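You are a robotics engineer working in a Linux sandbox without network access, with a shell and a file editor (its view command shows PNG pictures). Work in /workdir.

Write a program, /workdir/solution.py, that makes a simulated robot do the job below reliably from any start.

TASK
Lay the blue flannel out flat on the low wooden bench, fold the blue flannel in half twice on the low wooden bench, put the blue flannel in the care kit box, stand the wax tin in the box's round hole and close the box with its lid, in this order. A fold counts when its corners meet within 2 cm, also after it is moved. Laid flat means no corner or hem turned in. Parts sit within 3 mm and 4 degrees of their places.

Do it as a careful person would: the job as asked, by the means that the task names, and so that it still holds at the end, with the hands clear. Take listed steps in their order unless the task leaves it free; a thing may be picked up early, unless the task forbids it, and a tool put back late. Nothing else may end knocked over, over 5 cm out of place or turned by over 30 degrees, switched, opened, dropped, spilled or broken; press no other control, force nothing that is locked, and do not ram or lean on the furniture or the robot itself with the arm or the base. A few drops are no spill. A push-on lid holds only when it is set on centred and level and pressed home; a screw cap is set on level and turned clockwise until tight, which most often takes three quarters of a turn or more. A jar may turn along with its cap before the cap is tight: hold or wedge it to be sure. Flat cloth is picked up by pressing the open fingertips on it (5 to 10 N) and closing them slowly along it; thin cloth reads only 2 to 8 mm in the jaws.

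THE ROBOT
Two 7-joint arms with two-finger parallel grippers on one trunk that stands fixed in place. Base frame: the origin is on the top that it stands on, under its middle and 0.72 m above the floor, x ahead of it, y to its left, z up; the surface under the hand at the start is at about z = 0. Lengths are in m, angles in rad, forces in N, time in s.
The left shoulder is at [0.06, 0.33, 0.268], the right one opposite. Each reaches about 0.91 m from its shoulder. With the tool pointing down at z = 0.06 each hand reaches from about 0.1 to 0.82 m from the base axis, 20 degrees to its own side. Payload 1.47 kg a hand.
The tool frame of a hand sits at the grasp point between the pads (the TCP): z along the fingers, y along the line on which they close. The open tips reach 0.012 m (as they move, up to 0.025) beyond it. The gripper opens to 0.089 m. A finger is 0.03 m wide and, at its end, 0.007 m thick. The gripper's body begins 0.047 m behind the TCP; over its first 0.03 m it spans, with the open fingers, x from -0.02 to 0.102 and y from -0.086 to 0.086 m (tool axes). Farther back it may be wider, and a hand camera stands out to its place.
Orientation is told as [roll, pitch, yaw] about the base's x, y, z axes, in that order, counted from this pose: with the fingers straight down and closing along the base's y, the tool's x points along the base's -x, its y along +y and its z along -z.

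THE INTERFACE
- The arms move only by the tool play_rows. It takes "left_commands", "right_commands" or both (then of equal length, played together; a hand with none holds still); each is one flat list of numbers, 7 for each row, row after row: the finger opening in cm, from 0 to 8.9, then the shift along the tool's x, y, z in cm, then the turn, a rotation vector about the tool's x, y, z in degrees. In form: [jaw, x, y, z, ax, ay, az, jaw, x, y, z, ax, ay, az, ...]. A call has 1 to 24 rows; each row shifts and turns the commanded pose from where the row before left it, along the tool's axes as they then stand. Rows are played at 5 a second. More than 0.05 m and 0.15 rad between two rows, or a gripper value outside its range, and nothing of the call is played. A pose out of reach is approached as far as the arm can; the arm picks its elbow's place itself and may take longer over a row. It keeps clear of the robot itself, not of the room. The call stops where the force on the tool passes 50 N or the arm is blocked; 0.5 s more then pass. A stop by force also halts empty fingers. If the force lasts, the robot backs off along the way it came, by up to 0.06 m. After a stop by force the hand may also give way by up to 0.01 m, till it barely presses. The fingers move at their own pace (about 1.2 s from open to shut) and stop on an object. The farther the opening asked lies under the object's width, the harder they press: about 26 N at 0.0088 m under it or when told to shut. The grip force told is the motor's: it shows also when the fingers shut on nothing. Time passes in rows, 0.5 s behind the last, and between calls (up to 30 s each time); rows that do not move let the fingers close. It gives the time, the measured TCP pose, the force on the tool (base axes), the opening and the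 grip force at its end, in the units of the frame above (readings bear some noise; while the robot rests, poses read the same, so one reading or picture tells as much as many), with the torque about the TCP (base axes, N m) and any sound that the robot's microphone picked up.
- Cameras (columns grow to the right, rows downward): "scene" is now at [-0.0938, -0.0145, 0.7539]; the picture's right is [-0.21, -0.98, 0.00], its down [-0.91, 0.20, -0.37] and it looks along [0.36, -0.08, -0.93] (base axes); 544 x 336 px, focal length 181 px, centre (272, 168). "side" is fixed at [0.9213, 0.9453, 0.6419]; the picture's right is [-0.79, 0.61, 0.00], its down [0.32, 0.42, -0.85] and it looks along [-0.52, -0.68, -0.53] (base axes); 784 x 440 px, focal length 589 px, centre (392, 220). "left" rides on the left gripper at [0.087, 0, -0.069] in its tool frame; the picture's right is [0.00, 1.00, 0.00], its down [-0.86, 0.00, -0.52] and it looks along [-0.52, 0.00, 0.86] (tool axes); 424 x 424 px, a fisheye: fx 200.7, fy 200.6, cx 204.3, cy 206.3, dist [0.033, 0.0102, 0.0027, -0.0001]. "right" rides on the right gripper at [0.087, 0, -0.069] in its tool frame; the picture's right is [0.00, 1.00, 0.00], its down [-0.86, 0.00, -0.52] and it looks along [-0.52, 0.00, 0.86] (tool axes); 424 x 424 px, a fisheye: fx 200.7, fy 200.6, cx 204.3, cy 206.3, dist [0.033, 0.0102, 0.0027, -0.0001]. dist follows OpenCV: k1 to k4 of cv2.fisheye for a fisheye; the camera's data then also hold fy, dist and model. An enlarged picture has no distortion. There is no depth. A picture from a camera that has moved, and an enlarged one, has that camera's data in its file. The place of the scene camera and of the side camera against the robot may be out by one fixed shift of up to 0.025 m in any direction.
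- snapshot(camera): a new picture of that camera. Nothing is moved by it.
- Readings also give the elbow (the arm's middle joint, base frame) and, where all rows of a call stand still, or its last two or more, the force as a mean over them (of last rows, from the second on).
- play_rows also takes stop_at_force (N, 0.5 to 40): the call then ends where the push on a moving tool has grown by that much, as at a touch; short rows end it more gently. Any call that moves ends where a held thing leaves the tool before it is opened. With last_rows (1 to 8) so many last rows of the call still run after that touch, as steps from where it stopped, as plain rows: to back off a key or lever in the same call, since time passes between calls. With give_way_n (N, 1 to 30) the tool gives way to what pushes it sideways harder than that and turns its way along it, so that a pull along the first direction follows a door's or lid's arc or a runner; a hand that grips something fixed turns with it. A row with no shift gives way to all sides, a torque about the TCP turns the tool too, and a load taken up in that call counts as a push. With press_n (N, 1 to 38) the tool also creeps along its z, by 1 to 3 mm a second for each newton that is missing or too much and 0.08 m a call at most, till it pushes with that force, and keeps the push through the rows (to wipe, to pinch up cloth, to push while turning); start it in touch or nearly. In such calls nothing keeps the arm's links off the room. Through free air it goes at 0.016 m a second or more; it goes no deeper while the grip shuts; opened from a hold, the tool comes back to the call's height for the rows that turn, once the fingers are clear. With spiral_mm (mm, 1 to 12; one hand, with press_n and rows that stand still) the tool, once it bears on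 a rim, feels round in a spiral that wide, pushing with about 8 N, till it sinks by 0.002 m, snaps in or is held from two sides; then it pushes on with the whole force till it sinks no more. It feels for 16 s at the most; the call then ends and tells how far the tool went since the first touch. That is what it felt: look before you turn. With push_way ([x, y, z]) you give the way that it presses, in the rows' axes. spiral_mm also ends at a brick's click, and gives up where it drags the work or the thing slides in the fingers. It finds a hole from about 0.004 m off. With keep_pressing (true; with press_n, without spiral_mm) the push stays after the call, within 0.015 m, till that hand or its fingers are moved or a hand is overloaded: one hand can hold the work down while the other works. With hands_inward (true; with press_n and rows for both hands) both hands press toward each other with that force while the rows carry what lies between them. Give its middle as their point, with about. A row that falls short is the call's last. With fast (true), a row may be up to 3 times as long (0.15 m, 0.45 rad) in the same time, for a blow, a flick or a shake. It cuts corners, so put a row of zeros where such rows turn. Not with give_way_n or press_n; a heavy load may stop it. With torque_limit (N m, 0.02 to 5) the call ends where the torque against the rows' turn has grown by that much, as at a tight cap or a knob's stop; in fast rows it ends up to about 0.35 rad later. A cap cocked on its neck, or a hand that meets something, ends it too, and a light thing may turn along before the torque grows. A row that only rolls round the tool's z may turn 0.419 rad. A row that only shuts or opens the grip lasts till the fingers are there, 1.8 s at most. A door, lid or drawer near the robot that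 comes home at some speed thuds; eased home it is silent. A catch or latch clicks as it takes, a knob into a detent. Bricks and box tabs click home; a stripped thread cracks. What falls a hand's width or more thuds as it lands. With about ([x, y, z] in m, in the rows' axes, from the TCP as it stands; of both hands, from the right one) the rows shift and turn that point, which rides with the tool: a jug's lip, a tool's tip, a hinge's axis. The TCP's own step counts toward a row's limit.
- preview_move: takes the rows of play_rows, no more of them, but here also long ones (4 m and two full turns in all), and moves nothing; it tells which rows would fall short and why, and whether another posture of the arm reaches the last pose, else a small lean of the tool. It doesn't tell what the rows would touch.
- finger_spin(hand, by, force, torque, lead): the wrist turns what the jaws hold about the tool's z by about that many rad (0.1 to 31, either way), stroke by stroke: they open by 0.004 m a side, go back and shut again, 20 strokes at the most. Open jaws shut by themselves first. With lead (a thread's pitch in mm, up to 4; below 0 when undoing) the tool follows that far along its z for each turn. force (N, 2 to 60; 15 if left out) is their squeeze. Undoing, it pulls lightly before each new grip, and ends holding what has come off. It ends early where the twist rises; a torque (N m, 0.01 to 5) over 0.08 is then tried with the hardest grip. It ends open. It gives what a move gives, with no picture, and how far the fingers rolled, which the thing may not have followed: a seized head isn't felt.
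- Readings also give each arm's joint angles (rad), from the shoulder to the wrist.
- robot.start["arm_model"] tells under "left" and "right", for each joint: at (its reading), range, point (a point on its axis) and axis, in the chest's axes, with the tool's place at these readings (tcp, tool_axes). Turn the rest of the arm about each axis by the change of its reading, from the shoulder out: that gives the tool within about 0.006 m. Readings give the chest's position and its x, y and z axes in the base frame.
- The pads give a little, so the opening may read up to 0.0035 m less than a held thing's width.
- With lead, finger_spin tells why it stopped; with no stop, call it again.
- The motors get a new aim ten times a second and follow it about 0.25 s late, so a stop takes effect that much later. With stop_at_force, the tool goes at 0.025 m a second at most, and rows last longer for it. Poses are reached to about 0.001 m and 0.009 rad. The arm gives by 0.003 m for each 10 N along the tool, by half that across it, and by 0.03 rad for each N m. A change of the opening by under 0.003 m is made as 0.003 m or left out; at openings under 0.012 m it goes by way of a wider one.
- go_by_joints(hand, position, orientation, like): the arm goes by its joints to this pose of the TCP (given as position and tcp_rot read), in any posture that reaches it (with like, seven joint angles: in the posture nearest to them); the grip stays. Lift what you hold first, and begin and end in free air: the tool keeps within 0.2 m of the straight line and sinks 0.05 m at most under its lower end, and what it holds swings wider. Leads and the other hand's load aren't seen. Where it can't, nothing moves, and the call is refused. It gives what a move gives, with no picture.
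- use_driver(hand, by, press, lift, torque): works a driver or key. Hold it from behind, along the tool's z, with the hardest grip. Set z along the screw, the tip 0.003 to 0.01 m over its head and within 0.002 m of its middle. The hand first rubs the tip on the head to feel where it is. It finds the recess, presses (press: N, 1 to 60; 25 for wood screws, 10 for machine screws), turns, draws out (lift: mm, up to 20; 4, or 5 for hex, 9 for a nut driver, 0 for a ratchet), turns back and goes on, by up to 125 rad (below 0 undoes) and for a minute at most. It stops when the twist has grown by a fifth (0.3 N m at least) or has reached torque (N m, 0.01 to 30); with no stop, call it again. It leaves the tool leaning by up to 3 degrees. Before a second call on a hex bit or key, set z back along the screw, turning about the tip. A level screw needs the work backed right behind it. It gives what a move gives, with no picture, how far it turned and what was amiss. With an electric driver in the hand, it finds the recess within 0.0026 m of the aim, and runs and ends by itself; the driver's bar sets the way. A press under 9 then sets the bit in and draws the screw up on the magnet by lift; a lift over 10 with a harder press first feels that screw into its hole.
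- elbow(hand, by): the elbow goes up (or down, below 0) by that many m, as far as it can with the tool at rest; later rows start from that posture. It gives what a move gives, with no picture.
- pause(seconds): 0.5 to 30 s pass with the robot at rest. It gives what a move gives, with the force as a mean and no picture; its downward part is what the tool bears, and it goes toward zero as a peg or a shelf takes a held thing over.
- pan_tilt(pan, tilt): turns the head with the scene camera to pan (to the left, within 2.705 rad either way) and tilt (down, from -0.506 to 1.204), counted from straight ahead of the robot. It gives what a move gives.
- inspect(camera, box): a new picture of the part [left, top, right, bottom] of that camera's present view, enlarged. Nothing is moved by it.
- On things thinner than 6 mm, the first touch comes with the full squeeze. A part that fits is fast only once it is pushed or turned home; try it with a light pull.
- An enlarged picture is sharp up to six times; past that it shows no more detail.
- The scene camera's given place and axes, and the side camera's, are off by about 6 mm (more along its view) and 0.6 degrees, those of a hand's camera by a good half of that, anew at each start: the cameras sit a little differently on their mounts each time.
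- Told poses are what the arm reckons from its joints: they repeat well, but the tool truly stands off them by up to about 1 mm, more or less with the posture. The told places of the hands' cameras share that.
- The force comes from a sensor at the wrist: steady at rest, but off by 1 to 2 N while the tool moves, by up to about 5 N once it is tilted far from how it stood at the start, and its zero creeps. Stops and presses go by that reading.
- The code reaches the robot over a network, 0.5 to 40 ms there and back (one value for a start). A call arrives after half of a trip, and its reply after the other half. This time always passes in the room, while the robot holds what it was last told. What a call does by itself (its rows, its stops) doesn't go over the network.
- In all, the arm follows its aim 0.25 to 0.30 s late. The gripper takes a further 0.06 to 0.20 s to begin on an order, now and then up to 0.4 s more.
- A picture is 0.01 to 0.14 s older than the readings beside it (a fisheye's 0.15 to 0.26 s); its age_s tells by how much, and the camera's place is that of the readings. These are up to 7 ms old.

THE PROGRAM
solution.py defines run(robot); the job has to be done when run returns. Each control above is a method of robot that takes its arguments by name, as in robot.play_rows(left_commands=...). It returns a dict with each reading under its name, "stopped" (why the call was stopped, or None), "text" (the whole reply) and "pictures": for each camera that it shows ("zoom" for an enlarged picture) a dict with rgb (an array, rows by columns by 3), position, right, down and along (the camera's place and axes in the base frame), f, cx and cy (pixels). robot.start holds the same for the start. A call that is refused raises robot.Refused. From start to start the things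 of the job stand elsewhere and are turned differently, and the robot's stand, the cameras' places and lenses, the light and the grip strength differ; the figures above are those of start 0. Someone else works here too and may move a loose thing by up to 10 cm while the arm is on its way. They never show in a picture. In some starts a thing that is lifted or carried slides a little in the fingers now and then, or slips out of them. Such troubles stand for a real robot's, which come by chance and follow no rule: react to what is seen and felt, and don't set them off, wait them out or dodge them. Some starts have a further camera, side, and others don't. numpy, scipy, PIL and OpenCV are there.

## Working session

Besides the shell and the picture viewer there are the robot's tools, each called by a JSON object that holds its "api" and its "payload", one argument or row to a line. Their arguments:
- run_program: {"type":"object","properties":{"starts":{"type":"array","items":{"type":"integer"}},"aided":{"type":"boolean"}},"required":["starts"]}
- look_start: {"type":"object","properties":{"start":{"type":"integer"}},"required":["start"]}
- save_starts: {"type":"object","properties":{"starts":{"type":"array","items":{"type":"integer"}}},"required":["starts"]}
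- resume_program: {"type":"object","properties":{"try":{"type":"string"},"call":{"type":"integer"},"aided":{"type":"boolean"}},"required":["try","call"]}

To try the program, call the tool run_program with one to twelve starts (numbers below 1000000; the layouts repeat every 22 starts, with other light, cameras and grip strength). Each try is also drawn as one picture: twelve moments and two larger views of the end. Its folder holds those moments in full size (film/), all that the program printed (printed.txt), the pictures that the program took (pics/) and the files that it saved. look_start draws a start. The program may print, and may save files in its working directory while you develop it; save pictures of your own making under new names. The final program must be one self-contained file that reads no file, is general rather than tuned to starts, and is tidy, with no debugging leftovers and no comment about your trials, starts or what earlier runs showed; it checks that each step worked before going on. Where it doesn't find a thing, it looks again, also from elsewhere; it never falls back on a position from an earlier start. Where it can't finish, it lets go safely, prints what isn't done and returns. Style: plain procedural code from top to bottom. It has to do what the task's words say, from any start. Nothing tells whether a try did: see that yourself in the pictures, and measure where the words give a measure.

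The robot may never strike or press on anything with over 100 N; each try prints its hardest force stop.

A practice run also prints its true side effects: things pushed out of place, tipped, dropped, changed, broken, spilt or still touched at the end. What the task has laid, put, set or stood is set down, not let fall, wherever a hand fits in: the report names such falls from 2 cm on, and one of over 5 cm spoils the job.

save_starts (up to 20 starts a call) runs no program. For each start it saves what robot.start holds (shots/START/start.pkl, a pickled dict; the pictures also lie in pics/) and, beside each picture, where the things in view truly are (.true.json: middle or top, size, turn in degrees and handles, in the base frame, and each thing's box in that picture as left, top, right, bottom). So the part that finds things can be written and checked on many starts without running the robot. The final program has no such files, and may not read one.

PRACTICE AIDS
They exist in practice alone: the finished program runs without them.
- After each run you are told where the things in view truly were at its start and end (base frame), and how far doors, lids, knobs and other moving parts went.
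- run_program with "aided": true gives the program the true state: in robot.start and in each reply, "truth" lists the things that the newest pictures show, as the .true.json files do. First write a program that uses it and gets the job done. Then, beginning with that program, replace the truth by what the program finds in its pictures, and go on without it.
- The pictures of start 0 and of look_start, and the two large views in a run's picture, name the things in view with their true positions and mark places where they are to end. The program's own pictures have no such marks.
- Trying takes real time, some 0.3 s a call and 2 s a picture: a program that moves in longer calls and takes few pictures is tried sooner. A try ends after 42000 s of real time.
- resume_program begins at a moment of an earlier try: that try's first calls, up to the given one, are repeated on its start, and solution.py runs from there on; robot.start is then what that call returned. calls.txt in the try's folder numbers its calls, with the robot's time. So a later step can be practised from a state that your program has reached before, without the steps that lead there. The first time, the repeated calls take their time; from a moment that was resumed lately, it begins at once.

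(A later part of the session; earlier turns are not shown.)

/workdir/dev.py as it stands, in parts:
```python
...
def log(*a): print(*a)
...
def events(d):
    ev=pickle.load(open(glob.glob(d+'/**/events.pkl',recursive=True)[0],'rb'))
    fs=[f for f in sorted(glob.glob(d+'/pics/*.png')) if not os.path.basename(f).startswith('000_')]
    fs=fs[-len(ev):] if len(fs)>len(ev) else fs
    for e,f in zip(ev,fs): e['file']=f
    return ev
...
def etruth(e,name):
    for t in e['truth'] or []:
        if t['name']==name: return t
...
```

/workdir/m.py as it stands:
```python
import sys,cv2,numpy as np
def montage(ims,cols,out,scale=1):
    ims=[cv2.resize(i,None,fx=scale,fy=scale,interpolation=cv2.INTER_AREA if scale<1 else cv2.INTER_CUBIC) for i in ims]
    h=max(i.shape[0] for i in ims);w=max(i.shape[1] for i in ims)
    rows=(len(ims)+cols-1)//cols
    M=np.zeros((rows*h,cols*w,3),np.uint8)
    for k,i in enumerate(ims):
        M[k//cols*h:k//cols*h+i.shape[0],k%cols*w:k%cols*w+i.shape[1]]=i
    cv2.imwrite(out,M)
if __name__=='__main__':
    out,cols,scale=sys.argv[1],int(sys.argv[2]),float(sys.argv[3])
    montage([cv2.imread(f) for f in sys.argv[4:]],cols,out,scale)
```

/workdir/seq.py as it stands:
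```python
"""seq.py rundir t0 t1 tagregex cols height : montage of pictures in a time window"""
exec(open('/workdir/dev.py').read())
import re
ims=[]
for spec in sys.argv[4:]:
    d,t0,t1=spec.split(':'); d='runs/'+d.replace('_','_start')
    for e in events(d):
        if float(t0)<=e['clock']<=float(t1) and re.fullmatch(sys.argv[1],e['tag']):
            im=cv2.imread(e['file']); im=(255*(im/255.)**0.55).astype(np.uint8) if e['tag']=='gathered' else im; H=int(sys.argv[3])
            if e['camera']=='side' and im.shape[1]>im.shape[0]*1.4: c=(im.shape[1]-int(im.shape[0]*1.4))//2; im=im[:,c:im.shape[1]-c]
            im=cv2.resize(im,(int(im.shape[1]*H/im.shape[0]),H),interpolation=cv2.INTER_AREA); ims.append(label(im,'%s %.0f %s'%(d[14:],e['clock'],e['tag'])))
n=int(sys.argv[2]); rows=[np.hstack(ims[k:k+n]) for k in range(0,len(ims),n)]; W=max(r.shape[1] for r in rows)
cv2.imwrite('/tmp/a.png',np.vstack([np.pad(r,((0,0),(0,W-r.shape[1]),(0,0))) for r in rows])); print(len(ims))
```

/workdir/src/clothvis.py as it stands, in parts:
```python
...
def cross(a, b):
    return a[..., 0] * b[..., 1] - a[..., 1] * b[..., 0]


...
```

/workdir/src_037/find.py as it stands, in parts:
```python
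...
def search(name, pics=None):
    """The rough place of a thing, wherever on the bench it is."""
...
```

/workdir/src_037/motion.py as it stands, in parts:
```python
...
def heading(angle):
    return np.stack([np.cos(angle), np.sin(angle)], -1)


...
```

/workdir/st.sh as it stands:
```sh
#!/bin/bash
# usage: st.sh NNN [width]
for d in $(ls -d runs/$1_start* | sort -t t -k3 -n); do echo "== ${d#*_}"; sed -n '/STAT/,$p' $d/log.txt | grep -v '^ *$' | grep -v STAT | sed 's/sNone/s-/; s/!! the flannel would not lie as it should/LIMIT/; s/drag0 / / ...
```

```bash
cd /workdir; cat > dog.py <<'E'
exec(open('/workdir/dev.py').read())
import re,ast
out=[]
for r in sys.argv[1:]:
 for d in sorted(glob.glob(f'runs/{r}_start*'),key=lambda d:int(d.split('start')[1])):
    if not os.path.exists(d+'/log.txt'): continue
    ev=events(d); bites=[]; lay=False
    for l in open(d+'/log.txt'):
        m=re.match(r'\[ *([\d.]+) +\d+\] bite (\w+) \[([^\]]*)\].* w ([\d.]+)',l)
        if m:
            E=[e for e in ev if e['tag']=='close' and e['clock']<float(m[1]) and etruth(e,'blue flannel')]
            if E and float(m[1])-E[-1]['clock']<45:
                oc=np.array(etruth(E[-1],'blue flannel')['own_corners']); p=np.array(m[3].split(),float)
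                k=np.linalg.norm(oc[:,:2]-p[:2],axis=1).argmin(); v=p[:2]-oc[k,:2]
                if np.linalg.norm(v)<.04:
                    h=heading(p[3]); h=h*np.sign(h@v)
                    bites.append((k,m[2][0],1000*v@h,1000*cross(h,v),1000*float(m[4]),1000*oc[k,2]))
        if ' span ' in l: lay=True
        m=re.search(r'seen (\w+) true (\[\[.*\]\]) ([\d.]+)',l)
        if m:
            oc=np.array(ast.literal_eval(m[2]))
            if lay and float(m[3])>.8:
                for b in bites[-2:]: out.append((b[0],np.sign(b[3]),1000*oc[b[0],2],'%s%s c%d %s along%3.0f across%4.0f w%4.1f z0 %2.0f -> z %2.0f'%(d[5:8],d[14:].rjust(3),*b,1000*oc[b[0],2])))
            bites=[]; lay=False
out.sort(); L=[o[3] for o in out]; n=(len(L)+1)//2
for a,b in zip(L[:n],L[n:]+['']): print(a,' | ',b)
E
python3 dog.py 029 030 032 033 037 038
```

```text
029  2 c0 r along 16 across -24 w 2.8 z0  1 -> z  5  |  033  6 c2 l along 12 across  17 w 3.2 z0  4 -> z  1
029  7 c0 r along 14 across  24 w 2.3 z0  4 -> z  1  |  033 10 c2 l along 11 across   6 w 2.7 z0  1 -> z  1
029 10 c0 r along 14 across  26 w 2.7 z0  7 -> z  1  |  037  1 c2 l along 13 across  16 w 2.6 z0  1 -> z  1
032  2 c0 r along 15 across  12 w 2.8 z0  1 -> z  1  |  037  4 c2 l along 11 across  15 w 2.3 z0  1 -> z  1
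032  4 c0 r along 15 across  11 w 2.9 z0  1 -> z  1  |  037  5 c2 l along 12 across  15 w 2.9 z0  1 -> z  1
033  3 c0 r along 14 across  11 w 2.4 z0  1 -> z  1  |  038  4 c2 l along 10 across  15 w 2.3 z0  1 -> z  1
037  6 c0 r along 16 across  12 w 2.7 z0  1 -> z  1  |  038 14 c2 l along 12 across  14 w 2.3 z0  1 -> z  1
038  5 c0 r along 17 across  15 w 2.9 z0  2 -> z  1  |  038 21 c2 l along 11 across  14 w 2.4 z0  1 -> z  1
038 20 c0 r along 14 across  13 w 2.5 z0  1 -> z  1  |  037 10 c2 l along 13 across  16 w 2.7 z0  1 -> z  2
038 12 c0 l along 12 across  14 w 2.9 z0 13 -> z  4  |  038  5 c2 l along 12 across  15 w 2.9 z0  1 -> z  2
029  2 c0 r along 12 across  13 w 1.8 z0  5 -> z  5  |  038 19 c2 l along 11 across  12 w 2.7 z0  1 -> z  2
032  8 c0 r along 15 across  14 w 7.2 z0  2 -> z  5  |  029  6 c2 l along 10 across  14 w 3.5 z0  1 -> z  3
032  1 c0 r along 12 across  11 w 3.2 z0  1 -> z  6  |  032  2 c2 l along 15 across  17 w 2.1 z0 11 -> z  5
032  7 c0 r along 14 across  13 w 2.6 z0  3 -> z 11  |  029  1 c3 r along 12 across -24 w 2.9 z0  2 -> z  1
032 10 c0 r along 14 across  17 w 6.0 z0  5 -> z 11  |  029  4 c3 r along 13 across -22 w 2.9 z0  3 -> z  1
029  7 c1 l along 12 across -21 w 2.6 z0  2 -> z  1  |  029  7 c3 r along 15 across -22 w 2.6 z0  5 -> z  1
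029 10 c1 l along 14 across -22 w 2.4 z0  2 -> z  1  |  029  8 c3 r along 12 across -25 w 3.2 z0  4 -> z  1
032  1 c1 l along 13 across  -9 w 5.1 z0  2 -> z  1  |  029 10 c3 r along 13 across -25 w 2.7 z0  4 -> z  1
032  2 c1 l along 13 across -10 w 2.8 z0  4 -> z  1  |  032  5 c3 r along 15 across -15 w 2.9 z0  3 -> z  1
032  4 c1 l along 12 across -10 w 2.9 z0  3 -> z  1  |  033  1 c3 r along 13 across -15 w 2.6 z0  2 -> z  1
032  8 c1 l along  9 across -14 w 2.7 z0  2 -> z  1  |  033  3 c3 r along 14 across -14 w 3.6 z0  3 -> z  1
032 10 c1 l along 14 across -13 w 2.7 z0  2 -> z  1  |  033  4 c3 r along 14 across -15 w 2.9 z0  3 -> z  1
033  3 c1 l along 12 across -10 w 2.4 z0  2 -> z  1  |  033  5 c3 r along 15 across -16 w 2.9 z0  3 -> z  1
037  6 c1 l along 11 across -11 w 2.5 z0  2 -> z  1  |  033  6 c3 r along 13 across -15 w 2.7 z0  3 -> z  1
038 20 c1 l along 12 across -11 w 2.5 z0  2 -> z  1  |  033 10 c3 r along 13 across -14 w 3.2 z0  4 -> z  1
038  5 c1 l along 12 across -12 w 2.9 z0  2 -> z  2  |  037  0 c3 r along  5 across -13 w 2.9 z0  3 -> z  1
038 21 c1 l along  6 across -11 w 2.4 z0  1 -> z  2  |  037  1 c3 r along 13 across -15 w 2.6 z0  2 -> z  1
032  7 c1 l along 10 across -14 w 2.0 z0  4 -> z  4  |  038  4 c3 r along 14 across -15 w 2.9 z0  3 -> z  1
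038 12 c1 r along 15 across  16 w 3.6 z0  1 -> z  1  |  038  5 c3 r along 14 across -16 w 2.9 z0  3 -> z  1
037  0 c1 l along 10 across  13 w 2.9 z0  1 -> z  3  |  038 13 c3 r along 15 across -15 w 3.2 z0  2 -> z  1
032  8 c2 l along 12 across -13 w 2.7 z0  1 -> z  1  |  038 18 c3 r along 13 across -15 w 4.0 z0  3 -> z  1
032 11 c2 l along 15 across -15 w 2.5 z0  1 -> z  1  |  029  5 c3 r along 14 across -27 w 2.9 z0  3 -> z  2
033  9 c2 l along 15 across -11 w 2.0 z0  1 -> z  1  |  029  6 c3 r along 15 across -25 w 2.7 z0  2 -> z  2
033 11 c2 l along 16 across -13 w 2.5 z0  1 -> z  1  |  032  1 c3 r along 13 across -14 w 2.6 z0  2 -> z  2
037  8 c2 l along 13 across -12 w 3.6 z0  1 -> z  1  |  032  4 c3 r along 14 across -14 w 2.9 z0  3 -> z  2
037 11 c2 l along 15 across -13 w 2.5 z0  1 -> z  1  |  032  6 c3 r along 13 across -17 w 2.7 z0  2 -> z  2
038 20 c2 l along 14 across -11 w 2.5 z0  1 -> z  1  |  033  2 c3 r along 12 across -15 w 2.8 z0  3 -> z  2
038 18 c2 l along 14 across -12 w 2.5 z0  1 -> z  2  |  033  7 c3 r along 13 across -14 w 2.6 z0  3 -> z  2
033  3 c2 l along 11 across -10 w 1.9 z0  8 -> z  3  |  037  5 c3 r along 15 across -16 w 2.9 z0  3 -> z  2
033  7 c2 l along 13 across -10 w 3.3 z0  3 -> z  3  |  037  6 c3 r along 14 across -15 w 2.5 z0  2 -> z  2
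037  0 c2 l along 15 across -10 w 8.3 z0  3 -> z  3  |  037 10 c3 r along 12 across -14 w 2.7 z0  2 -> z  2
038 12 c2 l along 10 across -12 w 2.0 z0 16 -> z  3  |  038 14 c3 r along 14 across -13 w 2.3 z0  3 -> z  2
038 13 c2 l along 11 across -10 w 2.0 z0  3 -> z  3  |  032  7 c3 r along 14 across -16 w 2.3 z0  3 -> z  3
037  3 c2 l along 11 across -10 w 1.9 z0  8 -> z  4  |  033  9 c3 r along 15 across -16 w 2.3 z0  2 -> z  3
032  7 c2 l along 13 across -13 w 2.3 z0  3 -> z  5  |  037  7 c3 r along 14 across -14 w 2.6 z0  3 -> z  3
032  0 c2 l along 15 across  -8 w 7.0 z0  3 -> z  6  |  037 11 c3 r along 12 across -13 w 2.5 z0  4 -> z  3
037  6 c2 l along 14 across -11 w 2.7 z0  1 -> z  6  |  038 12 c3 r along 15 across -15 w 2.9 z0  2 -> z  3
038 17 c2 l along 13 across  -9 w 2.3 z0  4 -> z  8  |  038 21 c3 r along 14 across -16 w 6.5 z0  3 -> z  3
037  7 c2 l along 13 across  -9 w 3.6 z0  3 -> z 10  |  029 11 c3 r along 13 across -23 w 2.5 z0  4 -> z  4
032  9 c2 l along 15 across -13 w 2.0 z0  1 -> z 13  |  032 11 c3 r along 13 across -16 w 2.5 z0  4 -> z  4
032  6 c2 l along 18 across -18 w 4.7 z0  4 -> z 16  |  033 11 c3 r along 13 across -14 w 2.5 z0  4 -> z  4
029  0 c2 l along 10 across  14 w 3.2 z0  3 -> z  1  |  037  0 c3 r along 11 across -16 w 2.9 z0  3 -> z  4
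029  1 c2 l along 13 across  26 w 2.9 z0  1 -> z  1  |  029  0 c3 r along 10 across -25 w 2.9 z0  3 -> z  5
029  4 c2 l along 10 across  26 w 2.9 z0  1 -> z  1  |  032  2 c3 r along 12 across -15 w 2.4 z0  3 -> z  5
029  5 c2 l along 12 across  23 w 2.9 z0  1 -> z  1  |  032  9 c3 r along 14 across -17 w 2.9 z0  2 -> z  5
029  7 c2 l along 13 across  26 w 2.6 z0  1 -> z  1  |  037  4 c3 r along 14 across -15 w 2.3 z0  3 -> z  6
029  8 c2 l along 11 across  12 w 2.7 z0  1 -> z  1  |  038 19 c3 r along 15 across -14 w 2.7 z0  3 -> z 13
029 11 c2 l along 12 across  15 w 2.5 z0  1 -> z  1  |  032  0 c3 r along 12 across -15 w 2.6 z0  3 -> z 14
032  1 c2 l along 13 across  15 w 2.9 z0  1 -> z  1  |  037  8 c3 r along 16 across -15 w 3.2 z0  4 -> z 14
032  4 c2 l along 10 across  14 w 2.3 z0  1 -> z  1  |  038 20 c3 r along 15 across -14 w 2.5 z0  4 -> z 14
032  5 c2 l along 12 across  13 w 2.6 z0  1 -> z  1  |  032  8 c3 r along 13 across -15 w 2.7 z0  4 -> z 15
033  0 c2 l along 10 across  16 w 7.7 z0  5 -> z  1  |  037  3 c3 r along 15 across -13 w 3.2 z0  3 -> z 17
033  1 c2 l along 13 across  15 w 2.9 z0  1 -> z  1  |  038 17 c3 r along 13 across -18 w 6.3 z0  3 -> z 18
033  2 c2 l along 15 across  18 w 2.1 z0 11 -> z  1  |  038 21 c3 r along 13 across  16 w10.8 z0  1 -> z  1
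033  4 c2 l along 11 across  15 w 2.3 z0  1 -> z  1  |  033  0 c3 r along 16 across  11 w 3.2 z0  3 -> z  5
033  5 c2 l along 12 across  15 w 2.6 z0  1 -> z  1  |  
```

```bash
cd /workdir; grep -n -A16 'def with_grip' src_029/clothact.py; grep -n 'V.update' -A3 runs/029_start0/solution.py runs/030_start*/solution.py | head -12; ./st.sh 029 170 | head -70
```

```text
103:def with_grip(corner, misses):
104-    """The corner with a grip across a hem: the outer finger on that hem where the other hem leaves room for the inner one.
105-    After a miss it is the other hem, after more the bite is wider."""
106-    side, wider = corner["side"] ^ misses % 2, 0.01 * min(misses // 2, 2)
107-    hem, inset = corner["hems"][side], V["inset"] if corner["runs"][1 - side] >= 45 else 0.012
108-    return dict(corner, grip=pose(corner["point"] + 0.013 * hem + (inset + wider / 2) * left_of(hem) * (1 - 2 * side), 0.007, angle_of(hem), 0.04 + wider))
109-
110-
111-def dragged(hand, corner, anchor):
112-    """The hand's pose when it has dragged a gripped corner away from the anchor."""
113-    end = drag_end(hand, anchor, corner["grip"][:2])
114-    return pose(end, 0.02, corner["grip"][3] + wrap(angle_of(anchor - end) - angle_of(corner["hems"].sum(0))), 0)
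115-
116-
117-def spread_plan(corners, first, held):
118-    """The paths of both hands till the flannel lies at the work place, or None. The first hand brings its corner to held
119-    before the other takes its own."""
runs/029_start0/solution.py:1880:    V.update({"inset": 0.023, "inside hem": (0.012, 0.016)[k // 4 % 2], "hem pull": 0.012, "stroke n": (4, 2.5)[k // 3 % 2], "inside": 0.032, "limit": 250, "tries": 4,
runs/029_start0/solution.py-1881-              "level": 0.04, "clamp": (0, 3)[k % 2], "spread": (0, 0.002)[k // 2 % 2]})
runs/029_start0/solution.py-1882-    t1, t2 = 0.35, 0.55
runs/029_start0/solution.py-1883-    V["land1"] = ((0.21, 0.155, 0), (0.117, 0.111, t1 * 0.3), (0.025, 0.02, t1), (0, 0.009, t1))
--
runs/029_start0/solution.py:1885:    V.update({})
runs/029_start0/solution.py-1886-    log(k, V); print("k", k)
runs/029_start0/solution.py-1887-    for part in (survey, pack_flannel, lambda: persist(place_tin, "tin"), lambda: persist(place_lid, "lid")):
runs/029_start0/solution.py-1888-        try:
== start0
 26s s- a0.29 [ 60 109] o0.28 z56: (l2* r3)drag32 l3.2 r2.9 span275 
 91s s- a0.85 [226 257 286 291] o0.83 z27: hem233 
 112s s- a0.92 [248 277 287 295] o0.91 z15: hem276 
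 132s s- a0.96 [256 290 295 295] o0.95 z18: hem262 
 155s s- a0.99 [285 288 294 297] o0.98 z10: hem287 
 176s s0 a1.01 [290 291 293 296] o1.00 z8: way-63 turn-22 tip0.35 l2.9/r2.9 l2.9/r2.9 
 214s s1 a0.52 [ 7 16] o0.51 z11: way4 turn-22 tip0.55 tq0.08/-0.10 tq-0.05/0.08 sym123,-120,-126,112 l11.2/r9.6 l11.2 r9.9 l11.2/r9.9 LIMIT
== start1
 31s s- a0.30 [102 116] o0.29 z60: (l2* r3)drag32 l2.9 r2.9 span264 
 102s s- a0.90 [234 247 283 286] o0.89 z10: hem263 
 122s s- a0.90 [229 253 283 291] o0.89 z10: hem262 
 142s s- a0.91 [235 253 282 295] o0.90 z12: hem265 
 162s s- a0.91 [234 253 283 295] o0.90 z12: hem265 
 185s s- a0.90 [236 248 282 288] o0.89 z9: hem265 
 205s s- a0.91 [228 254 281 294] o0.89 z6: (lx r0*)drag10 r2.9 (l1 rx*) l2.9 span280 LIMIT
== start2
 31s s- a0.28 [ 89 100] o0.28 z64: (l2 r3*)drag8 r2.8 l2.1 span238 
 101s s- a0.70 [191 234 256 260] o0.68 z45: (l1* r0) l2.8 r1.8 (l1* r0) r2.8 span220 
 188s s- a0.83 [226 251 283 288] o0.81 z35: (l2* rx)drag36 l2.8 !! no second corner can be taken LIMIT
== start3
 29s s- a0.30 [ 97 108] o0.29 z58: (l2* r3)drag83 l3.2 (lx* r3) r2.9 span220 
 110s s- a0.61 [195 218 218 238] o0.58 z42: (l0* r3) l0.0 
 142s s- a0.61 [194 212 219 239] o0.59 z40: (l0* r3) l2.4 r3.6 span220 
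 206s s- a0.53 [154 161 248 259] o0.51 z46: shake l2.9 
 235s s- a0.35 [71 84] o0.34 z37: (l0 r1*) r2.9 l2.9 span280 LIMIT
== start4
 27s s- a0.30 [101 109] o0.30 z57: (l2* r3)drag54 l2.9 (l2* r3) r2.9 span275 
 106s s- a0.98 [284 286 286 295] o0.97 z11: hem283 !! stopped in row 2 (left hand): the arm was blocked (arm near the robot's body);  
 149s s- a0.99 [282 290 291 293] o0.98 z8: hem284 
 169s s- a0.99 [289 290 293 297] o0.99 z10: hem287 
 189s s0 a0.99 [287 294 295 296] o0.99 z7: way-55 turn-22 tip0.35 l2.9/r2.9 l2.9/r2.9 
 224s s1 a0.52 [ 4 15] o0.52 z14: way-3 turn-38 tip0.55 tq-0.15/0.09 tq-0.05/-0.04 sym124,-119,-125,121 l9.9/r9.3 l9.9 r5.5 l9.3/r3.5 LIMIT
== start5
 27s s- a0.28 [ 76 111] o0.28 z54: (l2* r3)drag33 l2.9 r2.9 span264 
 100s s- a0.97 [274 286 288 291] o0.97 z15: hem273 
 119s s- a0.96 [279 284 284 291] o0.95 z15: hem294 
 141s s- a0.97 [265 289 291 294] o0.96 z15: hem276 
 161s s- a0.93 [265 267 291 293] o0.92 z20: hem261 
 182s s- a0.96 [256 283 290 294] o0.96 z15: hem285 
 200s s- a0.97 [259 281 290 295] o0.97 z15: (lx* r3) l6.4 refused !! the right hand was stopped on its way: the right hand fell short LIMIT
== start6
 29s s- a0.35 [ 89 111] o0.35 z52: (l2* rx)drag190 l3.5 (lx* r3) r2.7 span264 
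 112s s- a0.91 [244 288 289 294] o0.90 z24: hem245 
 132s s0 a1.00 [291 292 293 295] o0.99 z8: hem292 
 151s s0 a1.00 [288 292 297 297] o0.99 z6: way-51 turn0 tip0.35 l2.7/r2.7 l2.7/r2.7 
 186s s1 a0.52 [7 8] o0.51 z10: way-6 turn-45 tip0.55 tq-0.10/0.05 tq-0.02/-0.01 sym122,-122,-125,118 l10.7/r6.5 l9.5 l2.7/r4.7 
 226s s- a0.31 [81] o0.30 z30: (l3* r0)drag101 l3.2 (lx* r0) r6.7 span238 LIMIT
== start7
 30s s- a0.28 [ 73 106] o0.28 z55: (l2* r3)drag30 l3.3 r5.9 span258 
 99s s- a0.77 [217 254 265 288] o0.76 z29: (l1* r0) l2.6 r2.3 span275 
 161s s- a0.92 [235 277 284 288] o0.89 z20: hem269 
 182s s- a0.91 [234 271 280 291] o0.89 z15: (l2* r3) l2.6 r2.6 span275 
 251s s- a0.91 [229 254 282 294] o0.90 z17: hem258 LIMIT
== start8
 31s s- a0.33 [ 95 110] o0.33 z54: (l2* rx)drag180 l2.7 (lx* r3) r3.2 span275 
 114s s- a0.93 [247 271 276 290] o0.91 z16: hem263 !! the left hand fell short 
 152s s- a0.96 [255 277 284 293] o0.95 z15: hem285 
 174s s- a0.98 [258 280 295 298] o0.96 z21: hem263 !! the left hand fell short 
 209s s- a0.98 [256 275 290 296] o0.97 z15: (l1* r0) l2.7 r2.7 span270 LIMIT
== start9
 26s s- a0.30 [ 95 109] o0.30 z62: (l2* r3) l0.0 
 62s s- a0.28 [ 93 108] o0.30 z57: (l2* r3) l8.7 r2.3 slip !! the left hand fell short !! the left hand was stopped on its way: stopped (right hand): the held thing left 
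== start10
 27s s- a0.32 [ 96 108] o0.32 z53: (l2 r3*) r2.7 l2.0 span264 
 109s s- a0.85 [215 265 272 292] o0.83 z26: (l1* r0) l2.4 r2.7 span270 
 169s s- a0.90 [235 244 279 285] o0.88 z8: hem257 
 188s s- a0.89 [226 256 279 281] o0.89 z11: hem260 
 207s s- a0.89 [230 249 281 290] o0.89 z8: hem262 
 225s s- a0.86 [231 249 280 282] o0.88 z8: hem262 
```

```bash
cd /workdir; python3 gripv.py 4 038_15:30:95 038_16:30:125 038_17:30:80 038_21:30:80 038_12:30:90 038_13:30:80 038_18:30:80 038_20:30:95 038_5:30:80
```

```text
(no output)
```

View /tmp/a.png

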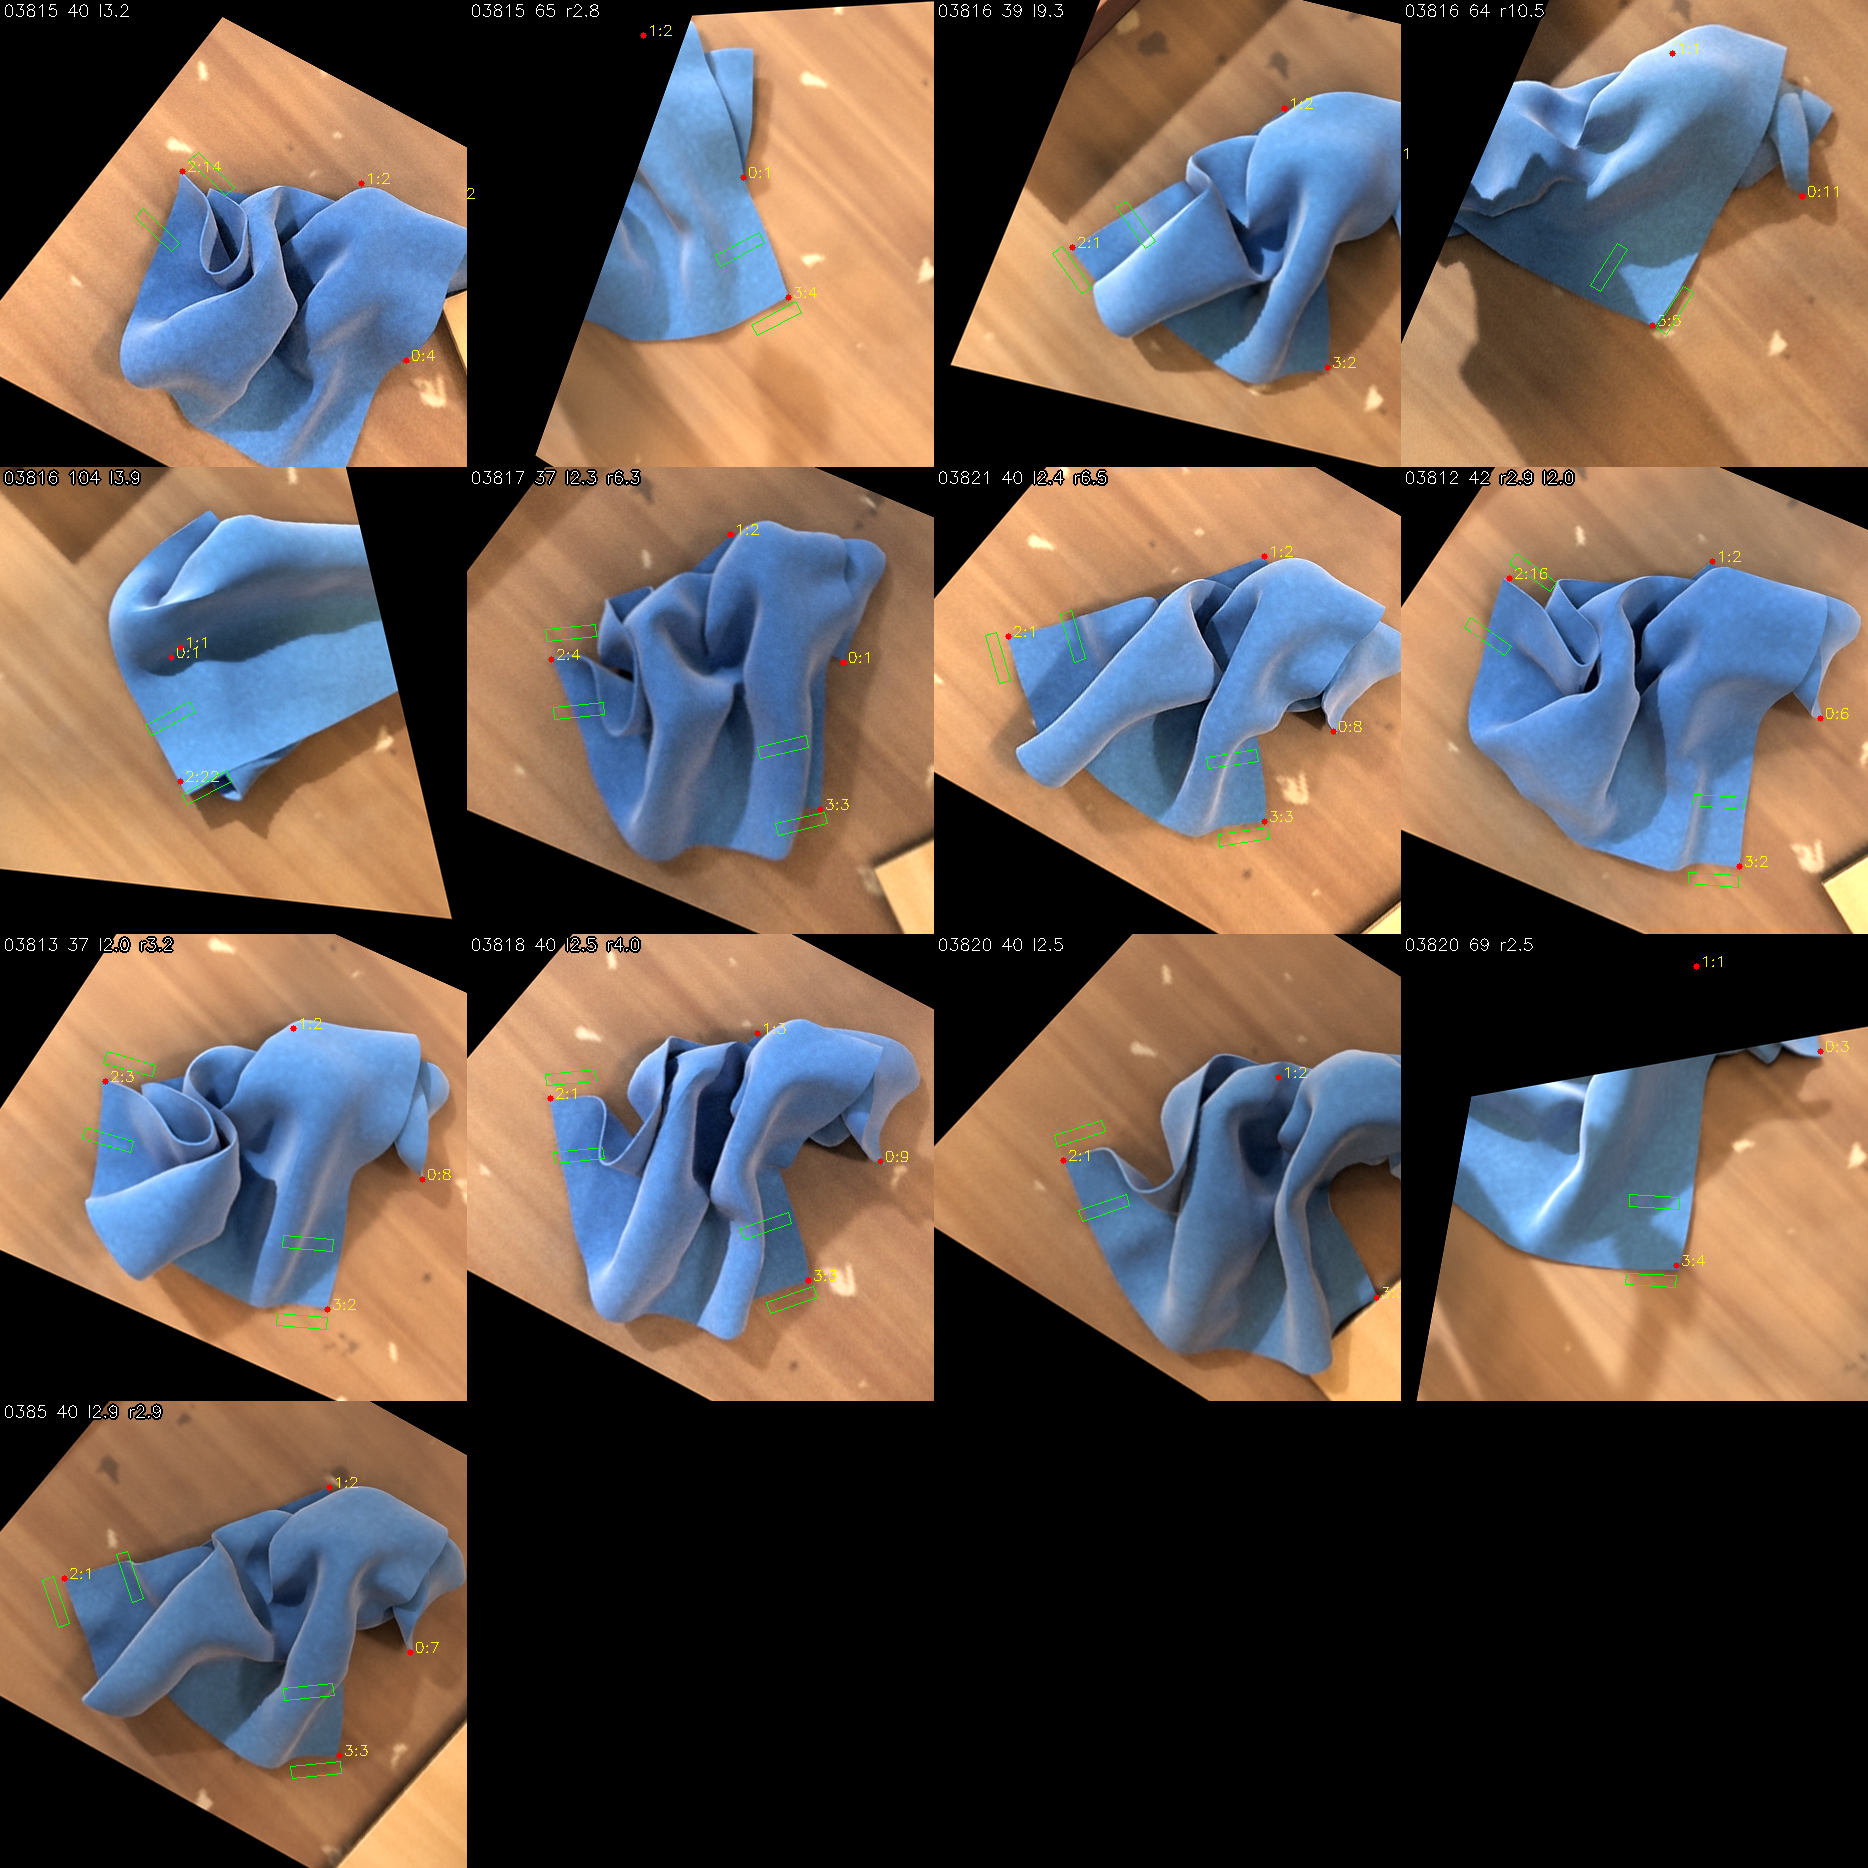

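```bash
cd /workdir; python3 seq.py 'taut|zoom' 6 310 038_15:80:400 038_16:100:345 038_17:250:370 038_12:255:410
```

```text
26
```

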